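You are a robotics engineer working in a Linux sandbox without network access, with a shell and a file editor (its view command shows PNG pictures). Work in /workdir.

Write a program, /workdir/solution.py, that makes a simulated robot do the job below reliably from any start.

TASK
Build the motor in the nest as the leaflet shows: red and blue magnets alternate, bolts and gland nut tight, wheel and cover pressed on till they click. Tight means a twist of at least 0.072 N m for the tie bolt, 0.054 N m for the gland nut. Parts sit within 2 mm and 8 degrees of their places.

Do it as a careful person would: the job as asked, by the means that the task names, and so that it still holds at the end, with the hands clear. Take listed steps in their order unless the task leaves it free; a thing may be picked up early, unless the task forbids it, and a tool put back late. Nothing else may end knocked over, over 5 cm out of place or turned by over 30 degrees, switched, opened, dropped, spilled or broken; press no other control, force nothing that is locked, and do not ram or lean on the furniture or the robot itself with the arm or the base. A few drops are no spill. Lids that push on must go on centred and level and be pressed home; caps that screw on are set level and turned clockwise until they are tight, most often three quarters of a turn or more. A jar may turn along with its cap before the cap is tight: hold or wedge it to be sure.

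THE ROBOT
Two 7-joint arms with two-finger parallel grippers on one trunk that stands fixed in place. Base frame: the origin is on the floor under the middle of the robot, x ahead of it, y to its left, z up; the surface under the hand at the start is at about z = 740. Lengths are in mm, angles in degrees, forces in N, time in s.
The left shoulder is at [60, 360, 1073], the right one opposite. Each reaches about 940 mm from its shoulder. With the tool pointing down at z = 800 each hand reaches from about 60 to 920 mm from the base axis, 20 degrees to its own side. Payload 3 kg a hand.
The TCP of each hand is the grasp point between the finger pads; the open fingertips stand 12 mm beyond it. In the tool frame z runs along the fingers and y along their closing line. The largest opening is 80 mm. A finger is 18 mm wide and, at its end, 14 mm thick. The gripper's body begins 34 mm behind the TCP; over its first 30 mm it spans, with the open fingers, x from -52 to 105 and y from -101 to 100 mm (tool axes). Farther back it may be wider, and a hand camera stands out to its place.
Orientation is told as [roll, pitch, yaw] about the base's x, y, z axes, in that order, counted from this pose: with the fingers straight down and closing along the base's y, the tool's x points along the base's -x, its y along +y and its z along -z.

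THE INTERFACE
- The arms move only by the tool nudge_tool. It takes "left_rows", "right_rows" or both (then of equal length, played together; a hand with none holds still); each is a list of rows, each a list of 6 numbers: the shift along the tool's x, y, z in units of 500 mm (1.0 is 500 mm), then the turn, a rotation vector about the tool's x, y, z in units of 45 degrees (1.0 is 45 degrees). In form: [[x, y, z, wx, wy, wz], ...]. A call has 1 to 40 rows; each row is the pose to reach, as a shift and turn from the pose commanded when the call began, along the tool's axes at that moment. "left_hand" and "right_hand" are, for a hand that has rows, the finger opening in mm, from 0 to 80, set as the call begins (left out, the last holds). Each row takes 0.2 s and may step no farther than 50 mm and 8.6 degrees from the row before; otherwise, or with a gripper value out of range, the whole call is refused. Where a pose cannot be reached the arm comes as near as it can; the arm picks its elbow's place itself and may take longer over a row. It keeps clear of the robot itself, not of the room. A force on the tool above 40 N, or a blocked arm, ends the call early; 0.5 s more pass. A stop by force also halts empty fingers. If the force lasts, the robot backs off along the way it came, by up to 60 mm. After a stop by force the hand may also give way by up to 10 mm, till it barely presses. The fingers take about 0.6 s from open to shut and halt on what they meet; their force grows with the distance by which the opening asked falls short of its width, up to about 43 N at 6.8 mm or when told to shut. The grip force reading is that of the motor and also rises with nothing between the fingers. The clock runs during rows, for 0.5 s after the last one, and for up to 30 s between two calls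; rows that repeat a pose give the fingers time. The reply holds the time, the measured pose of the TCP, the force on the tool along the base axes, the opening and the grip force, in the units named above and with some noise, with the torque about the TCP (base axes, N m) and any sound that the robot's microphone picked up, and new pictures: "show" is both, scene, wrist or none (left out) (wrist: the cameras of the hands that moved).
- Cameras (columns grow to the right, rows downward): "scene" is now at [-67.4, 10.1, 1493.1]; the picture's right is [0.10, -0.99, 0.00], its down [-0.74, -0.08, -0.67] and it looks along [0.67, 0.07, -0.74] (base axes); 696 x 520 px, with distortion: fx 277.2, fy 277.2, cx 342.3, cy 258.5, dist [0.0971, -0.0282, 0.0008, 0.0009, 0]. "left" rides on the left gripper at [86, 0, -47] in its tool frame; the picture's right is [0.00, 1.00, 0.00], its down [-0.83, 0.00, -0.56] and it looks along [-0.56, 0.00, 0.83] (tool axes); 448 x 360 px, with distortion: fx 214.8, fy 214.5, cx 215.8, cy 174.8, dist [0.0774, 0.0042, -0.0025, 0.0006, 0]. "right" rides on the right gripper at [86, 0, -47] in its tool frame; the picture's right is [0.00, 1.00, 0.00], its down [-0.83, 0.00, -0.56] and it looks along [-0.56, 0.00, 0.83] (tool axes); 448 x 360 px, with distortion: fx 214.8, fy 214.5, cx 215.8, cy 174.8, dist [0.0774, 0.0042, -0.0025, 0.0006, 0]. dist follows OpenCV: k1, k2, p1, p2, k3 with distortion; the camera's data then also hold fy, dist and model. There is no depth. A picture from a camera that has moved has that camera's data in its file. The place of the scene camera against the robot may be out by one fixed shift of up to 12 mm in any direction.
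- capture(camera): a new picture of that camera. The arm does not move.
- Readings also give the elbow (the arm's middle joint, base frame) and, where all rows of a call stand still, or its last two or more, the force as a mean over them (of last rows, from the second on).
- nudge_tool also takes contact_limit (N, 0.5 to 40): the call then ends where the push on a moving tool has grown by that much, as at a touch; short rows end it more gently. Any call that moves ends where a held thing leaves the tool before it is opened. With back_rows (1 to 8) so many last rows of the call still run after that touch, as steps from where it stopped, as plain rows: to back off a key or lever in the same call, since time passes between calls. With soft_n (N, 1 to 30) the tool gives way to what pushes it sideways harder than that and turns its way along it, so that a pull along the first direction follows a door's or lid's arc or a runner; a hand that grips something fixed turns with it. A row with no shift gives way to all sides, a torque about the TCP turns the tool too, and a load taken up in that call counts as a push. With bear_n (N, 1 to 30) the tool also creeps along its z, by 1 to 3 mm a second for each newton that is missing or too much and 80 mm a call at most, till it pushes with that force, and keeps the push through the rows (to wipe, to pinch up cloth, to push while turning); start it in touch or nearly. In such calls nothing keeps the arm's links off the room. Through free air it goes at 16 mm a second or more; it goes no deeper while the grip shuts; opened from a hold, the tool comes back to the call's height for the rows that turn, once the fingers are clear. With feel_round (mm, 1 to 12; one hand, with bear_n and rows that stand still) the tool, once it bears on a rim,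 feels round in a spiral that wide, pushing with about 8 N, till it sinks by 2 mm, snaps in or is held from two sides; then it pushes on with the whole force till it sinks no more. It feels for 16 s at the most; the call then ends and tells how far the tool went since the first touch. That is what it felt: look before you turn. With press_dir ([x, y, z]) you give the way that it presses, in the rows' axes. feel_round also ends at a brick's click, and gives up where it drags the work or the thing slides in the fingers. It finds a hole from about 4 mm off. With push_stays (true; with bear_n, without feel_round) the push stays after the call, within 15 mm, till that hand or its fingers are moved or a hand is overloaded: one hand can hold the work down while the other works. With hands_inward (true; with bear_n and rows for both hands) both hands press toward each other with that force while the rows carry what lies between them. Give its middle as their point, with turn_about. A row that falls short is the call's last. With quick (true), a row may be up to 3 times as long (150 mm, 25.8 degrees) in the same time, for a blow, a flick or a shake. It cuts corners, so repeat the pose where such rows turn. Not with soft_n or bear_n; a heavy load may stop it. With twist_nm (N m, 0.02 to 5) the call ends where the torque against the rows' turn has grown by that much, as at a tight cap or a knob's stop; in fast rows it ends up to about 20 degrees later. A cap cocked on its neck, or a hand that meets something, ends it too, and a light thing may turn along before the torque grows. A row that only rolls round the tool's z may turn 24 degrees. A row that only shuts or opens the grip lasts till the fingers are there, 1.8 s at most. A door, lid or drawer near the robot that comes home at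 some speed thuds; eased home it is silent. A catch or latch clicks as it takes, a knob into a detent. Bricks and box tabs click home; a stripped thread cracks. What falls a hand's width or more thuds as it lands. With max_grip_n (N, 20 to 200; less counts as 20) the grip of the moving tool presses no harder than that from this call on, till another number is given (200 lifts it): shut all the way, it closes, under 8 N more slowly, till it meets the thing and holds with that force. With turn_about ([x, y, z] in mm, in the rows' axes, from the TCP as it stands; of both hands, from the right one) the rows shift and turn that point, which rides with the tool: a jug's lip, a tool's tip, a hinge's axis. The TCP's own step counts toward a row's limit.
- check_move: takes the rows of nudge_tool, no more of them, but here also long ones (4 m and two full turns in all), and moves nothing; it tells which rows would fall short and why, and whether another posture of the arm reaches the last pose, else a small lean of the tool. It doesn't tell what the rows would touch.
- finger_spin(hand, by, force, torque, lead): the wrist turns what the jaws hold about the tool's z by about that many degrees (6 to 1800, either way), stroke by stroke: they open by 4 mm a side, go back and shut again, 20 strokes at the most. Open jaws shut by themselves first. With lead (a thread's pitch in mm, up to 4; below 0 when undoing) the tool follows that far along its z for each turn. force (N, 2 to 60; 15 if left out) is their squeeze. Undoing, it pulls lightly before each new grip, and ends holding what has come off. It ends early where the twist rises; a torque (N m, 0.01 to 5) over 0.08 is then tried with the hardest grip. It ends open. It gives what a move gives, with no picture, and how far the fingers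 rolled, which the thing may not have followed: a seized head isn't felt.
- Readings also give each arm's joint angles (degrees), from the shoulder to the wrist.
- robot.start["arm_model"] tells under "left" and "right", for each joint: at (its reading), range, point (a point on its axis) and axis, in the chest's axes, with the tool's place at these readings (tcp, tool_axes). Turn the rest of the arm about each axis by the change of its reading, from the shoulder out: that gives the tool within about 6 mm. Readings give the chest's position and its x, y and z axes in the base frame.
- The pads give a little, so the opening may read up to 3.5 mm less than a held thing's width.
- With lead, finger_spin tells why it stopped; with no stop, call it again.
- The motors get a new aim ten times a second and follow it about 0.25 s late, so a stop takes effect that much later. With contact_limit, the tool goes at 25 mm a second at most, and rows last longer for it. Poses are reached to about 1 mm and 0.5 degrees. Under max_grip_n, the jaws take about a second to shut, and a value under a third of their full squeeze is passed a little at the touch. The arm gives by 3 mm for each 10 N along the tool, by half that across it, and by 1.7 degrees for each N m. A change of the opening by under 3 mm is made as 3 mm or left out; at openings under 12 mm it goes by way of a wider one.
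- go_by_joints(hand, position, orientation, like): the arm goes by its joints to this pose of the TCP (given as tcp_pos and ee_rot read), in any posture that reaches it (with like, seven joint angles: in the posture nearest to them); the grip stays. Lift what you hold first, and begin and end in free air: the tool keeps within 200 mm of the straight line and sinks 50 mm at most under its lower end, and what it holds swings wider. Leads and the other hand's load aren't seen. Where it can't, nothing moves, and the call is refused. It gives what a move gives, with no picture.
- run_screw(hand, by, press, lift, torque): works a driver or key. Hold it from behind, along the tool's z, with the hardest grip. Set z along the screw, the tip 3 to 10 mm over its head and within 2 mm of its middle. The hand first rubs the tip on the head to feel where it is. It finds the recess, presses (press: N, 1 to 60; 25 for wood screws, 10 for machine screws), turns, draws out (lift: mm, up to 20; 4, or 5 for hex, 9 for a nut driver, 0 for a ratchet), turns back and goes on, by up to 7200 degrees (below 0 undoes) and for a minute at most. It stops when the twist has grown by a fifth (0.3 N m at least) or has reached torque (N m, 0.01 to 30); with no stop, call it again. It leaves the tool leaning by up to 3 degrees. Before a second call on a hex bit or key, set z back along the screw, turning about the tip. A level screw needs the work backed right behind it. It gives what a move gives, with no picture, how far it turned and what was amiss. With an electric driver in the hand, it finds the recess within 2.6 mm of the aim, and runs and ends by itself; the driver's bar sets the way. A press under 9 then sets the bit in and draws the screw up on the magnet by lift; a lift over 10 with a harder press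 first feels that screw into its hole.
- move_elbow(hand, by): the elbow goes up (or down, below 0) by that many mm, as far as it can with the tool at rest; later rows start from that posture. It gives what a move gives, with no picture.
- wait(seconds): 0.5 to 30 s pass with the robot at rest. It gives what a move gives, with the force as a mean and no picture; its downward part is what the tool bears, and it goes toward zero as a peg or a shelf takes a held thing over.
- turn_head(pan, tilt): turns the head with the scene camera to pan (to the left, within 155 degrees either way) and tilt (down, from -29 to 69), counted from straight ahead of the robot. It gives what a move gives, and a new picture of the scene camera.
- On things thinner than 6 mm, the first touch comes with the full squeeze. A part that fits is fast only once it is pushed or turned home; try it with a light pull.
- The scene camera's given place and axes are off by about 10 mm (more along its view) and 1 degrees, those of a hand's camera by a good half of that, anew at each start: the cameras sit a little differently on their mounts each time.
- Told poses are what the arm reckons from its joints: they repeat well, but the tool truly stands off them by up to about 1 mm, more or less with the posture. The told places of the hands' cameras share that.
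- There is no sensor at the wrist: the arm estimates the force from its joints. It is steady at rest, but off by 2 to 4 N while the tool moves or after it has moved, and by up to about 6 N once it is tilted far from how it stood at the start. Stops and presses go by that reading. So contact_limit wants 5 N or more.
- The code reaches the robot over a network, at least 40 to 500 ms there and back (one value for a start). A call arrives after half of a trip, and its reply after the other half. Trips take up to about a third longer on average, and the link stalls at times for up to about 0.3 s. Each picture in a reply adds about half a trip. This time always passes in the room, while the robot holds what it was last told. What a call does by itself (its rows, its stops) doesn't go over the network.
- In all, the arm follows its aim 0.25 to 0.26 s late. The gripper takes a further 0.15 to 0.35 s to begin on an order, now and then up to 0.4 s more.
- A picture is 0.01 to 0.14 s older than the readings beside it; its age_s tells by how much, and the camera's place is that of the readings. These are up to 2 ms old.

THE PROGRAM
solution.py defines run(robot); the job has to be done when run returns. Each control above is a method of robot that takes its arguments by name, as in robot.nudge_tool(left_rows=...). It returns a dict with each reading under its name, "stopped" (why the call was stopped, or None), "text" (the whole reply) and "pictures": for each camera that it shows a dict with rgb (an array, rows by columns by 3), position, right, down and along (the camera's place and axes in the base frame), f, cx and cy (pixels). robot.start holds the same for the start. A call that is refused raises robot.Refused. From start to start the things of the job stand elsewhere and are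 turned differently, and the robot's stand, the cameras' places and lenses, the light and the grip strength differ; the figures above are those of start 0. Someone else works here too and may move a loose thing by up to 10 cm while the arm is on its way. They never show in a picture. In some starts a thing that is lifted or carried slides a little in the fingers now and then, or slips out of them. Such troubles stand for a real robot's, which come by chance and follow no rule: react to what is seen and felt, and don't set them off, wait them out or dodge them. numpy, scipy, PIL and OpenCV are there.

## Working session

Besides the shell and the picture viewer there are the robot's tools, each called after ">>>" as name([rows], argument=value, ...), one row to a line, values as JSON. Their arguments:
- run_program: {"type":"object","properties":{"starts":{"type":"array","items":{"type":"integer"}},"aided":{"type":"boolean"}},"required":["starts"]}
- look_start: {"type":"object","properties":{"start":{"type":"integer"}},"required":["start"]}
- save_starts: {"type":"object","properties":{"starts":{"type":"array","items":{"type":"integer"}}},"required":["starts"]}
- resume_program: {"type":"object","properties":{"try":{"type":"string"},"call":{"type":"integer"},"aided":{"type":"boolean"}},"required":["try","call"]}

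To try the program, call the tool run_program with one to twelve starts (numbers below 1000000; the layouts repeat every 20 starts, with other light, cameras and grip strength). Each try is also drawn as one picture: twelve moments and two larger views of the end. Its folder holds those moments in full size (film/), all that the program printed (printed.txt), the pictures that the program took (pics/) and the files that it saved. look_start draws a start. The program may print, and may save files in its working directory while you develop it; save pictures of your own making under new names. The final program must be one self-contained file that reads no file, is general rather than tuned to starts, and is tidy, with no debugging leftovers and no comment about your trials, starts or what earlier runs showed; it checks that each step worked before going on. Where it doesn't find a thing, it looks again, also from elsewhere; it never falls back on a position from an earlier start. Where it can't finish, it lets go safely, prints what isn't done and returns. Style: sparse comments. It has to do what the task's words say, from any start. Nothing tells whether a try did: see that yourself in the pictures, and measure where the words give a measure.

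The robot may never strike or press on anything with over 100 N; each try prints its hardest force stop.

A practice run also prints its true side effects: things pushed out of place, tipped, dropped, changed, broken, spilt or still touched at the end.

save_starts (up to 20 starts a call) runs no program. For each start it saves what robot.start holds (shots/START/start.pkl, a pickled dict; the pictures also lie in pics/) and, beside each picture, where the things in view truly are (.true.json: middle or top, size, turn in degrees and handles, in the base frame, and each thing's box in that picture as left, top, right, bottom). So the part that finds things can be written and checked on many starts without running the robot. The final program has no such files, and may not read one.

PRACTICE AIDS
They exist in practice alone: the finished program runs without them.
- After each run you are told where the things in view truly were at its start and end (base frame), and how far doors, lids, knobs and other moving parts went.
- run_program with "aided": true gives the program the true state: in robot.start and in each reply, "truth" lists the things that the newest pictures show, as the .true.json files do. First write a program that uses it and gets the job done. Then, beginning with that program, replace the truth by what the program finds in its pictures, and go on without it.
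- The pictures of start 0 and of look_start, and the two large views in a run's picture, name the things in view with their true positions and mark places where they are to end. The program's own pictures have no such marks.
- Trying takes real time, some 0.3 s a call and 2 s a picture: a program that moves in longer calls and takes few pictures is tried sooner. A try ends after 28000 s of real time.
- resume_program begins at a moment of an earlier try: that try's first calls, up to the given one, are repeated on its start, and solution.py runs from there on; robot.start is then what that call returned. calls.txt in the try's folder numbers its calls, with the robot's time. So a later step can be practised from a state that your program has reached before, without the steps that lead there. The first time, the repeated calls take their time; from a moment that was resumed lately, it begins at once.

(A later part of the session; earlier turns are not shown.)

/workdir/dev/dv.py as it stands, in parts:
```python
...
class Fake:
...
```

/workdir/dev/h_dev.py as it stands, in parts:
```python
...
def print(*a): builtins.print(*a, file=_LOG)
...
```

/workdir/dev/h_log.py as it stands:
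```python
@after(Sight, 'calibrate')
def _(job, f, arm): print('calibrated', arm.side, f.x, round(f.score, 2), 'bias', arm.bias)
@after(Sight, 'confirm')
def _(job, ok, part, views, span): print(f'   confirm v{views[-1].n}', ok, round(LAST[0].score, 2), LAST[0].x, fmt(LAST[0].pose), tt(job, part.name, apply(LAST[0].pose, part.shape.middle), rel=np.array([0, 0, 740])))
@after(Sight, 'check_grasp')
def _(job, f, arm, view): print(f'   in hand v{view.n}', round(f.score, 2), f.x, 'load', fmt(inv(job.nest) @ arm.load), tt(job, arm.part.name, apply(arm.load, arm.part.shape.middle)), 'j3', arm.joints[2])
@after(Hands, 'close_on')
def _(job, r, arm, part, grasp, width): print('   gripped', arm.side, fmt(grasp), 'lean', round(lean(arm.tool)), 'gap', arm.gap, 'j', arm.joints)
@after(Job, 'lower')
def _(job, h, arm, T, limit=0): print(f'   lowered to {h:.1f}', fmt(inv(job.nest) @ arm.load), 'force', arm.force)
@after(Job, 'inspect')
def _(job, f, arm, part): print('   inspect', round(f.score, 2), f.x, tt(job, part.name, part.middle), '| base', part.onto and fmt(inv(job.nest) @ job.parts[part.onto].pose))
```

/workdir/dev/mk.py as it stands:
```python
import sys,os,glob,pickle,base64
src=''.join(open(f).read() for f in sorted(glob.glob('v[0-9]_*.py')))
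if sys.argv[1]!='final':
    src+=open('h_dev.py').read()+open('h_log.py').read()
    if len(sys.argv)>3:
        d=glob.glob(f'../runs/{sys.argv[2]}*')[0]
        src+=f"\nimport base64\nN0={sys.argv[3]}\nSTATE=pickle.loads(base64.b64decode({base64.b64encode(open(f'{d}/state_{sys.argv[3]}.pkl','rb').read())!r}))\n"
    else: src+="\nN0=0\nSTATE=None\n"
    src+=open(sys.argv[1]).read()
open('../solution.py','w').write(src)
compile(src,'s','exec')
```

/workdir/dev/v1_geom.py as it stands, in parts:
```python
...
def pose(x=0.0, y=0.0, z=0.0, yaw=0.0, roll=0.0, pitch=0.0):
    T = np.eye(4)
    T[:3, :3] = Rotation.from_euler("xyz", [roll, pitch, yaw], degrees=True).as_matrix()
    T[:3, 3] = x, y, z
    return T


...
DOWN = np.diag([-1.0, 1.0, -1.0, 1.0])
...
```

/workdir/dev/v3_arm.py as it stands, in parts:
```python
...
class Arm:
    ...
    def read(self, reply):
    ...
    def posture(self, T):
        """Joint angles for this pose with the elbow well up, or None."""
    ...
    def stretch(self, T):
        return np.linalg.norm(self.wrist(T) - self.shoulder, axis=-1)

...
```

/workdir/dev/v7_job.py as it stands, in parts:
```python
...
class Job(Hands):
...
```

View /tmp/a.png

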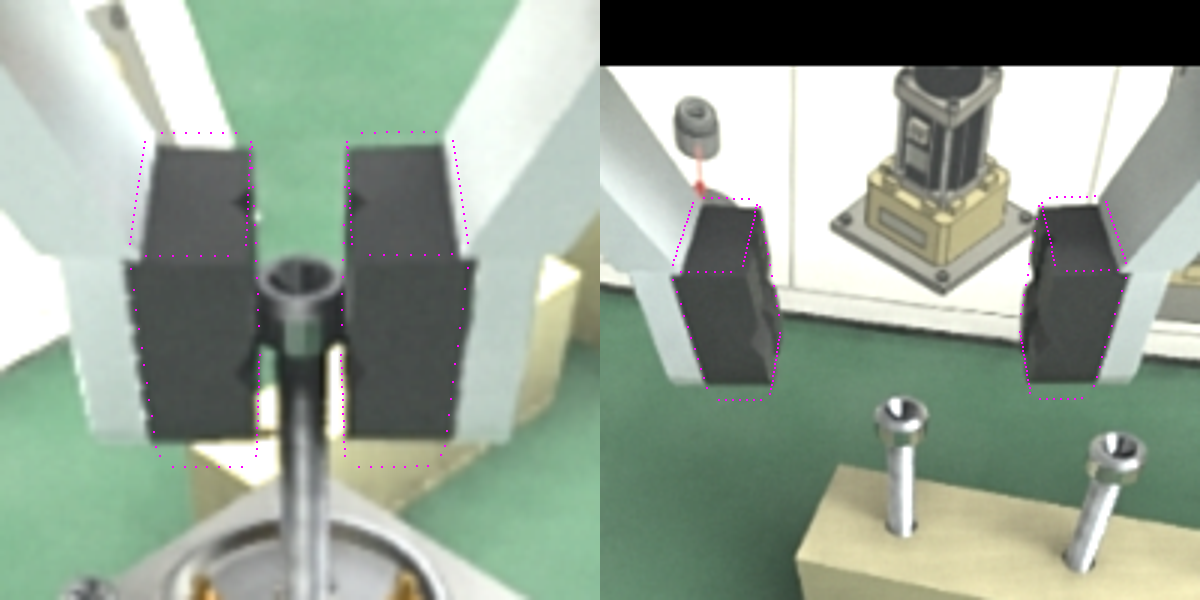

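```bash
cd /workdir/dev; cat > t9.py <<'E'
exec(open('dv.py').read())
job=Job(Fake()); arm=job.arms[1]
print(arm.limits)
for z in (755,800,900):
  for d in (260,280,300,330,360,400):
    out=[]
    for l in (0,10,20,30):
        T=pose(60+d,-360,z)@pose(pitch=-l)@DOWN; j=arm.posture(T); out.append(f'{arm.stretch(T):.0f} '+('None' if j is None else str(np.round(j[1:6]).astype(int))))
    print(z,d,' | '.join(out))
E
python3 t9.py
```

```text
[[-164.  -99. -164.    6. -164.  -33. -209.]
 [ 164.   99.  164.  174.  164.  179.  119.]]
755 260 205 None | 189 None | 187 None | 200 None
755 280 222 None | 204 None | 199 None | 209 None
755 300 239 None | 220 None | 212 None | 219 None
755 330 266 [ 18   0 165   0  -2] | 245 None | 234 None | 237 None
755 360 294 [ 19   0 160   0   1] | 270 [ 22   0 164   0 -16] | 257 None | 257 None
755 400 331 [ 22   0 153   0   5] | 306 [ 24   0 157   0 -11] | 290 None | 286 None
800 260 184 None | 161 None | 152 None | 160 None
800 280 203 None | 179 None | 167 None | 170 None
800 300 222 None | 197 None | 182 None | 183 None
800 330 251 [  6   0 167   0   7] | 224 None | 207 None | 204 None
800 360 280 [  9   0 162   0   9] | 252 [ 10   0 167   0  -8] | 233 None | 227 None
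800 400 319 [ 12   0 155   0  13] | 290 [ 13   0 160   0  -4] | 269 [ 17   0 164   0 -21] | 260 None
900 260 175 None | 138 None | 107 None | 89 None
900 280 195 None | 158 None | 127 None | 107 None
900 300 215 None | 178 None | 147 None | 126 None
900 330 244 None | 208 None | 177 None | 155 None
900 360 274 [-13   0 163   0  30] | 238 None | 207 None | 184 None
900 400 314 [ -6   0 156   0  30] | 278 [ -8   0 163   0  16] | 247 [ -8   0 168   0   0] | 224 None
```

```bash
cd /workdir; ls; ls dev; wc -l dev/v*.py dev/h_*.py dev/x*.py dev/dv.py dev/mk.py
```

```text
dev
pics
runs
shots
solution.py
start0
summ.py
tab.py
base.py
dv.py
e1.py
fix16.pkl
h_dev.py
h_log.py
lay.py
lg.py
meas.py
mk.py
nests.pkl
old
qcal.py
sheet.py
survey.pkl
survey2.pkl
t1.py
t2.py
t3.py
t4.py
t5.py
t6.py
t7.py
t8.py
t9.py
v1_geom.py
v2_parts.py
v3_arm.py
v4_bench.py
v5_sight.py
v6_hands.py
v7_job.py
x1.py
x2.py
x3.py
  429 dev/v1_geom.py
  112 dev/v2_parts.py
  225 dev/v3_arm.py
  125 dev/v4_bench.py
   58 dev/v5_sight.py
  148 dev/v6_hands.py
   49 dev/v7_job.py
   69 dev/h_dev.py
   12 dev/h_log.py
   11 dev/x1.py
   17 dev/x2.py
   34 dev/x3.py
   53 dev/dv.py
   11 dev/mk.py
 1353 total
```

```bash
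cd /workdir/dev; cat v1_geom.py
```

```text
"""Builds the brushless motor in its nest, following the leaflet's steps."""
import functools
import itertools

import cv2
import numpy as np
from scipy.optimize import least_squares
from scipy.spatial.transform import Rotation


# ---------------------------------------------------------------- poses

def pose(x=0.0, y=0.0, z=0.0, yaw=0.0, roll=0.0, pitch=0.0):
    T = np.eye(4)
    T[:3, :3] = Rotation.from_euler("xyz", [roll, pitch, yaw], degrees=True).as_matrix()
    T[:3, 3] = x, y, z
    return T


def twist(v):
    """Pose from a shift and a rotation vector in degrees."""
    T = np.eye(4)
    T[:3, :3] = Rotation.from_rotvec(v[3:6], degrees=True).as_matrix()
    T[:3, 3] = v[:3]
    return T


def untwist(T):
    return np.r_[T[:3, 3], Rotation.from_matrix(T[:3, :3]).as_rotvec(degrees=True)]


def inv(T):
    out = np.eye(4)
    out[:3, :3] = T[:3, :3].T
    out[:3, 3] = -T[:3, :3].T @ T[:3, 3]
    return out


def apply(T, points):
    return np.asarray(points, float) @ T[:3, :3].T + T[:3, 3]


def shifted(T, x=0.0, y=0.0, z=0.0):
    out = T.copy()
    out[:3, 3] += x, y, z
    return out


def wrap(angle, period=360.0):
    return (angle + period / 2) % period - period / 2


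def unit(v):
    return v / (np.linalg.norm(v, axis=-1, keepdims=True) + 1e-9)


def spread(poses, points):
    """The points as each of the poses carries them."""
    poses = np.asarray(poses)
    return points @ poses[:, :3, :3].transpose(0, 2, 1) + poses[:, None, :3, 3]


def about(point, turn):
    """A turn (rotation vector, degrees) about a point."""
    return twist(np.r_[point, turn]) @ pose(*-np.asarray(point))


def yaw_of(T):
    return np.degrees(np.arctan2(T[..., 1, 0] - T[..., 0, 1], T[..., 0, 0] + T[..., 1, 1]))


def tilt_of(T):
    return np.degrees(np.arccos(np.clip(T[..., 2, 2], -1, 1)))


def apart(A, B):
    return float(np.hypot(*(A[:2, 3] - B[:2, 3])))


DOWN = np.diag([-1.0, 1.0, -1.0, 1.0])
UP = np.array([0.0, 0.0, 1.0])


# ---------------------------------------------------------------- shapes

class Disc:
    def __init__(self, r, x=0.0, y=0.0):
        self.r, self.c = r, np.array([x, y], float)
        a = np.arange(20) * np.pi / 10
        self.p = self.c + r * np.c_[np.cos(a), np.sin(a)]

    def outside(self, q):
        return np.hypot(q[..., 0] - self.c[0], q[..., 1] - self.c[1]) - self.r

    def rim(self, step):
        n = 4 * max(3, int(np.pi * self.r / step / 2))
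        a = (np.arange(n) + 0.5) * 2 * np.pi / n
        out = np.c_[np.cos(a), np.sin(a)]
        return self.c + self.r * out, out

    def sides(self, eye):
        d = eye[:2] - self.c
        if np.hypot(*d) < 1.2 * self.r:
            return np.zeros((0, 2)), np.zeros((0, 2))
        a = np.arctan2(d[1], d[0]) + np.arccos(self.r / np.hypot(*d)) * np.array([-1, 1])
        out = np.c_[np.cos(a), np.sin(a)]
        return self.c + self.r * out, out


class Poly:
    """Convex outline, corners given anticlockwise."""

    def __init__(self, corners):
        self.p = np.array(corners, float)
        self.d = np.roll(self.p, -1, 0) - self.p
        self.n = np.c_[self.d[:, 1], -self.d[:, 0]] / np.linalg.norm(self.d, axis=1)[:, None]
        self.h = (self.n * self.p).sum(1)
        self.c = self.p.mean(0)
        self.r = np.linalg.norm(self.p - self.c, axis=1).max()

    def outside(self, q):
        return (q[..., :2] @ self.n.T - self.h).max(-1)

    def rim(self, step):
        points, out = [], []
        for p, d, n in zip(self.p, self.d, self.n):
            length = np.hypot(*d)
            k = max(1, int((length - 1.5) / step))
            along = 0.5 + (np.arange(k) - (k - 1) / 2) * step / length
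            points.append(p + along[:, None] * d)
            out.append(np.tile(n, (k, 1)))
        return np.vstack(points), np.vstack(out)

    def sides(self, eye):
        front = self.n @ eye[:2] > self.h
        edge = front != np.roll(front, 1)
        out = self.n + np.roll(self.n, 1, 0)
        return self.p[edge], (out / np.linalg.norm(out, axis=1)[:, None])[edge]


def box(a, b, x=0.0, y=0.0, cut=0.0):
    """Rectangle of half sizes a, b, its corners cut by that much."""
    if not cut:
        return Poly([(x + a, y - b), (x + a, y + b), (x - a, y + b), (x - a, y - b)])
    quarter = [(a, b - cut), (a - cut, b)]
    half = quarter + [(-u, v) for u, v in quarter[::-1]]
    return Poly(np.array(half + [(-u, -v) for u, v in half]) + (x, y))


def hull(points):
    return Poly(cv2.convexHull(np.round(points[:, :2], 1).astype(np.float32))[:, 0])


class Slab:
    """An upright prism. show: its edges worth matching (top, sides, bottom, holes' rims above and under)."""

    def __init__(self, outline, z0, z1, show="", holes=()):
        self.outline, self.z0, self.z1, self.show = outline, z0, z1, show
        self.holes = [h if isinstance(h, tuple) else (h, z0 - 1, z1 + 1) for h in holes]
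        self.points = np.array([(x, y, z) for z in (z0, z1) for x, y in outline.p])

    def distance(self, q):
        return np.maximum(self.outline.outside(q), np.maximum(self.z0 - q[..., 2], q[..., 2] - self.z1))

    def hides(self, points, eye, grow):
        ray = eye - points + 1e-6
        offset, flat = points[:, :2] - self.outline.c, (ray[:, :2] ** 2).sum(1)
        middle = -(offset * ray[:, :2]).sum(1) / flat
        half = np.sqrt(np.maximum(middle ** 2 - ((offset ** 2).sum(1) - (self.outline.r + grow) ** 2) / flat, 0))
        levels = (np.array([self.z0 + 0.1, self.z1 - 0.1]) - points[:, 2:]) / ray[:, 2:]
        near = np.maximum(np.maximum(levels.min(1), middle - half), 0.003)
        far = np.minimum(np.minimum(levels.max(1), middle + half), 1.0)
        hidden = far > near
        if hidden.any():
            t = near[hidden, None] + (far - near)[hidden, None] * np.linspace(0.01, 0.99, 11)
            q = points[hidden, None] + t[..., None] * ray[hidden, None]
            inside = self.outline.outside(q) < grow
            for hole, low, high in self.holes:
                inside &= ~((hole.outside(q) < -grow) & (q[..., 2] >= low) & (q[..., 2] <= high))
            hidden[hidden] = inside.any(1)
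        return hidden


class Shape:
    """A thing made of slabs, with further marks (outline, z) on its faces."""

    def __init__(self, *slabs, marks=(), step=1.2):
        self.slabs, self.step = slabs, step
        rims = list(marks)
        for s in slabs:
            rims += [(s.outline, z) for key, z in (("t", s.z1), ("b", s.z0)) if key in s.show]
            rims += [(h[0], z) for key, z in (("h", s.z1), ("u", s.z0)) if key in s.show for h in s.holes
                     if h[1] < z < h[2]]
        self.rims = []
        for outline, z in rims:
            p, out = outline.rim(step)
            zero = np.zeros(len(p))
            self.rims.append((np.c_[p, zero + z], np.c_[-out[:, 1], out[:, 0], zero], np.c_[out, zero]))
        self.points = np.vstack([s.points for s in slabs])
        self.height = self.points[:, 2].max()
        self.middle = (self.points.min(0) + self.points.max(0)) / 2
        self.radius = np.linalg.norm(self.points - self.middle, axis=1).max()

    def distance(self, q):
        return np.min([s.distance(q) for s in self.slabs], 0)

    @functools.lru_cache(None)
    def skin(self, step):
        """Points on the surface, about that far apart."""
        points = []
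        for s in self.slabs:
            rim = s.outline.rim(step)[0]
            rim = np.vstack([rim, s.outline.p]) if isinstance(s.outline, Poly) else rim
            face = lattice(s.outline.r, step)[:, :2] + s.outline.c
            face = face[s.outline.outside(face) < -1]
            points += [(*p, z) for z in np.linspace(s.z0, s.z1, int((s.z1 - s.z0) / step) + 2) for p in rim]
            points += [(*p, z) for z in (s.z0, s.z1) for p in face]
        points = np.array(points)
        return points[self.distance(points) > -0.5]

    def hides(self, points, eye, grow):
        return np.any([s.hides(points, eye, grow) for s in self.slabs], 0)

    def edges(self, eye):
        """Points, tangents, outward normals and curve numbers of the edges seen from eye."""
        curves = list(self.rims)
        for s in self.slabs:
            if "s" in s.show:
                p, out = s.outline.sides(eye)
                z = np.arange(s.z0 + 1, s.z1 - 0.5, 1.5 * self.step)
                n = len(p) * len(z)
                curves.append((np.c_[np.repeat(p, len(z), 0), np.tile(z, len(p))], np.tile([0, 0, 1.0], (n, 1)),
                               np.c_[np.repeat(out, len(z), 0), np.zeros(n)]))
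        ids = np.concatenate([np.full(len(c[0]), i) for i, c in enumerate(curves)])
        P, T, N = (np.vstack([c[k] for c in curves]) for k in range(3))
        seen = ~self.hides(P, eye, -0.25)
        return P[seen], T[seen], N[seen], ids[seen]


# ---------------------------------------------------------------- pictures

class View:
    """One picture; told is the camera's pose as reported, camera the corrected one."""

    def __init__(self, picture, fix=np.eye(4), shift=0.0):
        self.rgb = picture["rgb"]
        self.image = self.rgb.astype(np.float32)
        self.f = np.array([picture["f"], picture.get("fy", picture["f"])])
        self.c = np.array([picture["cx"], picture["cy"]])
        self.dist = np.array(picture.get("dist", np.zeros(5)), float)
        self.told = np.eye(4)
        axes = np.array([picture["right"], picture["down"], picture["along"]]).T
        self.told[:3, :3] = Rotation.from_matrix(axes).as_matrix()
        self.told[:3, 3] = np.add(picture["position"], shift)
        self.camera, self.blockers = self.told @ fix, []
        self.size = np.array(self.rgb.shape[1::-1])
        self._fields = {}
        grey = self.image.mean(2)
        self.noise = max(0.4, 1.48 * np.median(np.abs(cv2.Laplacian(grey, cv2.CV_32F))) / 3.0)

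    def pixels(self, q):
        """Pixels of points given in the camera's frame."""
        depth = np.maximum(q[..., 2], 1e-3)
        x, y = np.clip(q[..., 0] / depth, -1.9, 1.9), np.clip(q[..., 1] / depth, -1.9, 1.9)
        k1, k2, p1, p2, k3 = self.dist
        r2 = np.minimum(x * x + y * y, 2.6)
        g = 1 + r2 * (k1 + r2 * (k2 + r2 * k3))
        return np.stack([x * g + 2 * p1 * x * y + p2 * (r2 + 2 * x * x),
                         y * g + p1 * (r2 + 2 * y * y) + 2 * p2 * x * y], -1) * self.f + self.c

    def project(self, points):
        return self.pixels(apply(inv(self.camera), points))

    def on_level(self, uv, z):
        K = np.array([[self.f[0], 0, self.c[0]], [0, self.f[1], self.c[1]], [0, 0, 1]])
        n = cv2.undistortPoints(np.asarray(uv, float).reshape(-1, 1, 2), K, self.dist).reshape(-1, 2)
        rays = np.c_[n, np.ones(len(n))] @ self.camera[:3, :3].T
        return self.camera[:3, 3] + rays * (z - self.camera[2, 3]) / np.minimum(rays[:, 2:], -1e-3)

    def within(self, uv, border=3):
        return ((uv >= border) & (uv <= self.size - 1 - border)).all(-1)

    def outline(self, things, grow=0):
        """Mask of the pixels that these (shape, pose) cover, grown by that many pixels."""
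        mask = np.zeros(self.rgb.shape[:2], np.uint8)
        for shape, T in things:
            for slab in shape.slabs:
                q = apply(inv(self.camera) @ T, np.vstack([slab.points, (slab.points + np.roll(slab.points, 1, 0)) / 2]))
                if (q[:, 2] > 5).sum() > 2:
                    uv = np.round(8 * self.pixels(q[q[:, 2] > 5])).astype(np.int32)
                    cv2.fillConvexPoly(mask, cv2.convexHull(uv), 1, shift=3)
        brush = np.ones((2 * abs(grow) + 1,) * 2, np.uint8)
        return (cv2.dilate if grow > 0 else cv2.erode)(mask, brush) > 0

    def field(self, blur):
        """Edge strength by direction, as a vector at twice the edge's angle, of length below 1."""
        if blur not in self._fields:
            soft = cv2.GaussianBlur(self.image, (0, 0), blur)
            gx, gy = (cv2.Sobel(soft, cv2.CV_32F, *d, ksize=3) / 8 for d in ((1, 0), (0, 1)))
            xx, yy, xy = (gx * gx).mean(2), (gy * gy).mean(2), (gx * gy).mean(2)
            level = (0.03 * soft.mean(2) + 1.0) / np.hypot(blur, 1.0) + 0.7 * self.noise / blur ** 2
            self._fields[blur] = np.dstack([xx - yy, 2 * xy]) / (xx + yy + level ** 2)[..., None]
        return self._fields[blur]


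def sample(image, uv):
    flat = uv.reshape(-1, uv.shape[-2], 2).astype(np.float32)
    out = cv2.remap(image, flat, None, cv2.INTER_LINEAR, borderMode=cv2.BORDER_REPLICATE)
    return out.reshape(uv.shape[:-1] + image.shape[2:])


def unhidden(points, eye, things):
    """Which points none of the things (shape, pose) hides from the eye."""
    seen = np.ones(len(points), bool)
    for shape, T in things:
        back = inv(T)
        q, e = apply(back, points), apply(back, eye)
        near = np.linalg.norm(np.cross(shape.middle - e, unit(q - e)), axis=1) < shape.radius + 1
        if near.any():
            seen[near] &= ~shape.hides(q[near], e, 0.6)
    return seen


def visible_edges(view, shape, Q, others):
    """The edges that show with the shape at Q (camera frame): points, outward normals, curves, pixels, pixel normals."""
    P, T, N, ids = shape.edges(inv(Q)[:3, 3])
    uv = view.pixels(apply(Q, P))
    d = view.pixels(apply(Q, P + 0.1 * T)) - uv
    n = np.c_[d[:, 1], -d[:, 0]] / (np.linalg.norm(d, axis=1)[:, None] + 1e-9)
    keep = view.within(uv) & unhidden(apply(view.camera @ Q, P), view.camera[:3, 3], (*others, *view.blockers))
    return P[keep], N[keep], ids[keep], uv[keep], n[keep]


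def nearest_edges(view, uv, n, window):
    """Offset along n to the best edge within the window, and a weight from its contrast."""
    steps = np.arange(-window - 1.5, window + 1.51, 0.5)
    t = np.c_[-n[:, 1], n[:, 0]]
    line = uv[:, None] + steps[None, :, None] * n[:, None]
    profile = sum(sample(view.image, line + k * t[:, None]) for k in (-1.2, -0.4, 0.4, 1.2)) / 4
    slope = (profile[:, 4:] + 2 * profile[:, 3:-1] - 2 * profile[:, 1:-3] - profile[:, :-4]) / 4
    g = np.sqrt((slope ** 2).mean(2))
    at = steps[3:-3]
    mid = g[:, 1:-1]
    peaks = np.where((mid >= g[:, :-2]) & (mid >= g[:, 2:]), mid, 0)
    k = (np.sqrt(peaks) * np.exp(-0.5 * (at / (0.7 * window)) ** 2)).argmax(1)
    i = np.arange(len(k))
    a, b, c = g[i, k], g[i, k + 1], g[i, k + 2]
    offset = at[k] + 0.25 * (a - c) / np.minimum(a - 2 * b + c, -1e-6)
    level = 0.035 * profile.mean((1, 2)) + 0.8 * view.noise + 0.5
    strength = peaks[i, k] ** 2
    return np.clip(offset, -window - 1, window + 1), strength / (strength + level ** 2)


class Fit:
    def __init__(self, x, score, count):
        self.x, self.score, self.count, self.pose = x, score, count, None


def refine(views, shape, place, x0, sigma, others=(), windows=(4, 3, 2, 1.5, 1.5), start=None, slack=0.3):
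    """Fits the numbers x, where place(x, view) is the shape's pose in the camera's frame, to the pictures' edges.

    x0 and sigma are the prior; each curve may also grow or shrink by about slack mm."""
    x0, sigma = np.array(x0, float), np.array(sigma, float)
    x = x0.copy() if start is None else np.array(start, float)
    m, curves = len(x), len(shape.rims) + len(shape.slabs)
    grown = np.zeros(curves)
    prior = np.r_[1 / sigma ** 2, np.full(curves, 1 / slack ** 2)]
    for window in windows:
        rows = []
        for view in views:
            Q = place(x, view)
            P, N, ids, _, n = visible_edges(view, shape, Q, others)
            if len(P) < 4:
                continue
            P = P + N * grown[ids, None]
            uv = view.pixels(apply(Q, P))
            J = np.zeros((len(P), m + curves))
            for k in range(m):
                moved = view.pixels(apply(place(x + 0.01 * np.eye(m)[k], view), P))
                J[:, k] = ((moved - uv) * n).sum(1) / 0.01
            J[np.arange(len(P)), m + ids] = ((view.pixels(apply(Q, P + 0.01 * N)) - uv) * n).sum(1) / 0.01
            rows.append((J, *nearest_edges(view, uv, n, window)))
        if not rows:
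            return Fit(x, 0.0, 0)
        J, r, w = (np.concatenate(c) for c in zip(*rows))
        step = np.zeros(m + curves)
        for scale in (0.6, 0.4, 0.3):
            weight = w / (1 + ((r - J @ step) / (scale * window)) ** 2) ** 2
            H = J.T @ (J * weight[:, None]) + np.diag(prior)
            step = np.linalg.solve(H, J.T @ (weight * r) - prior * np.r_[x - x0, grown])
        x, grown = x + step[:m], grown + step[m:]
    score = float(np.mean(w * np.exp(-0.5 * ((r - J @ step) / 0.7) ** 2)))
    return Fit(x, score, len(r))


def lattice(span, step, heights=(0.0,)):
    g = np.arange(-int(span / step), int(span / step) + 1) * step
    return np.array([(x, y, z) for x in g for y in g for z in heights], float)


def scan(views, shape, poses, shifts, others=(), blur=1.2, most=140):
    """For each pose the shift at which the shape's edges match the pictures best: [(score, pose)], best first."""
    found = []
    for T in poses:
        total, weight = 0.0, 1e-6
        for view in views:
            back = inv(view.camera)
            P, _, _, _, n = visible_edges(view, shape, back @ T, others)
            if len(P) < 12:
                continue
            pick = np.linspace(0, len(P) - 1, min(most, len(P))).astype(int)
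            uv = view.pixels(apply(back @ T, P[pick])[None] + (shifts @ back[:3, :3].T)[:, None])
            along = np.c_[n[pick, 0] ** 2 - n[pick, 1] ** 2, 2 * n[pick, 0] * n[pick, 1]]
            total = total + len(P) * ((sample(view.field(blur), uv) * along).sum(-1) * view.within(uv, 1)).mean(1)
            weight += len(P)
        found.append((float(np.max(total) / weight), shifted(T, *shifts[np.argmax(total)])))
    return sorted(found, key=lambda f: -f[0])


def settle(views, shape, T, sigma, others=(), **options):
    """The shape's pose near T as the pictures show it; sigma is the doubt in shift and turn about its middle."""
    middle = apply(T, shape.middle)

    def moved(x):
        return shifted(about(middle, x[3:]) @ T, *x[:3])

    fit = refine(views, shape, lambda x, view: inv(view.camera) @ moved(x), np.zeros(6), sigma, others, **options)
    fit.pose = moved(fit.x)
    return fit
```

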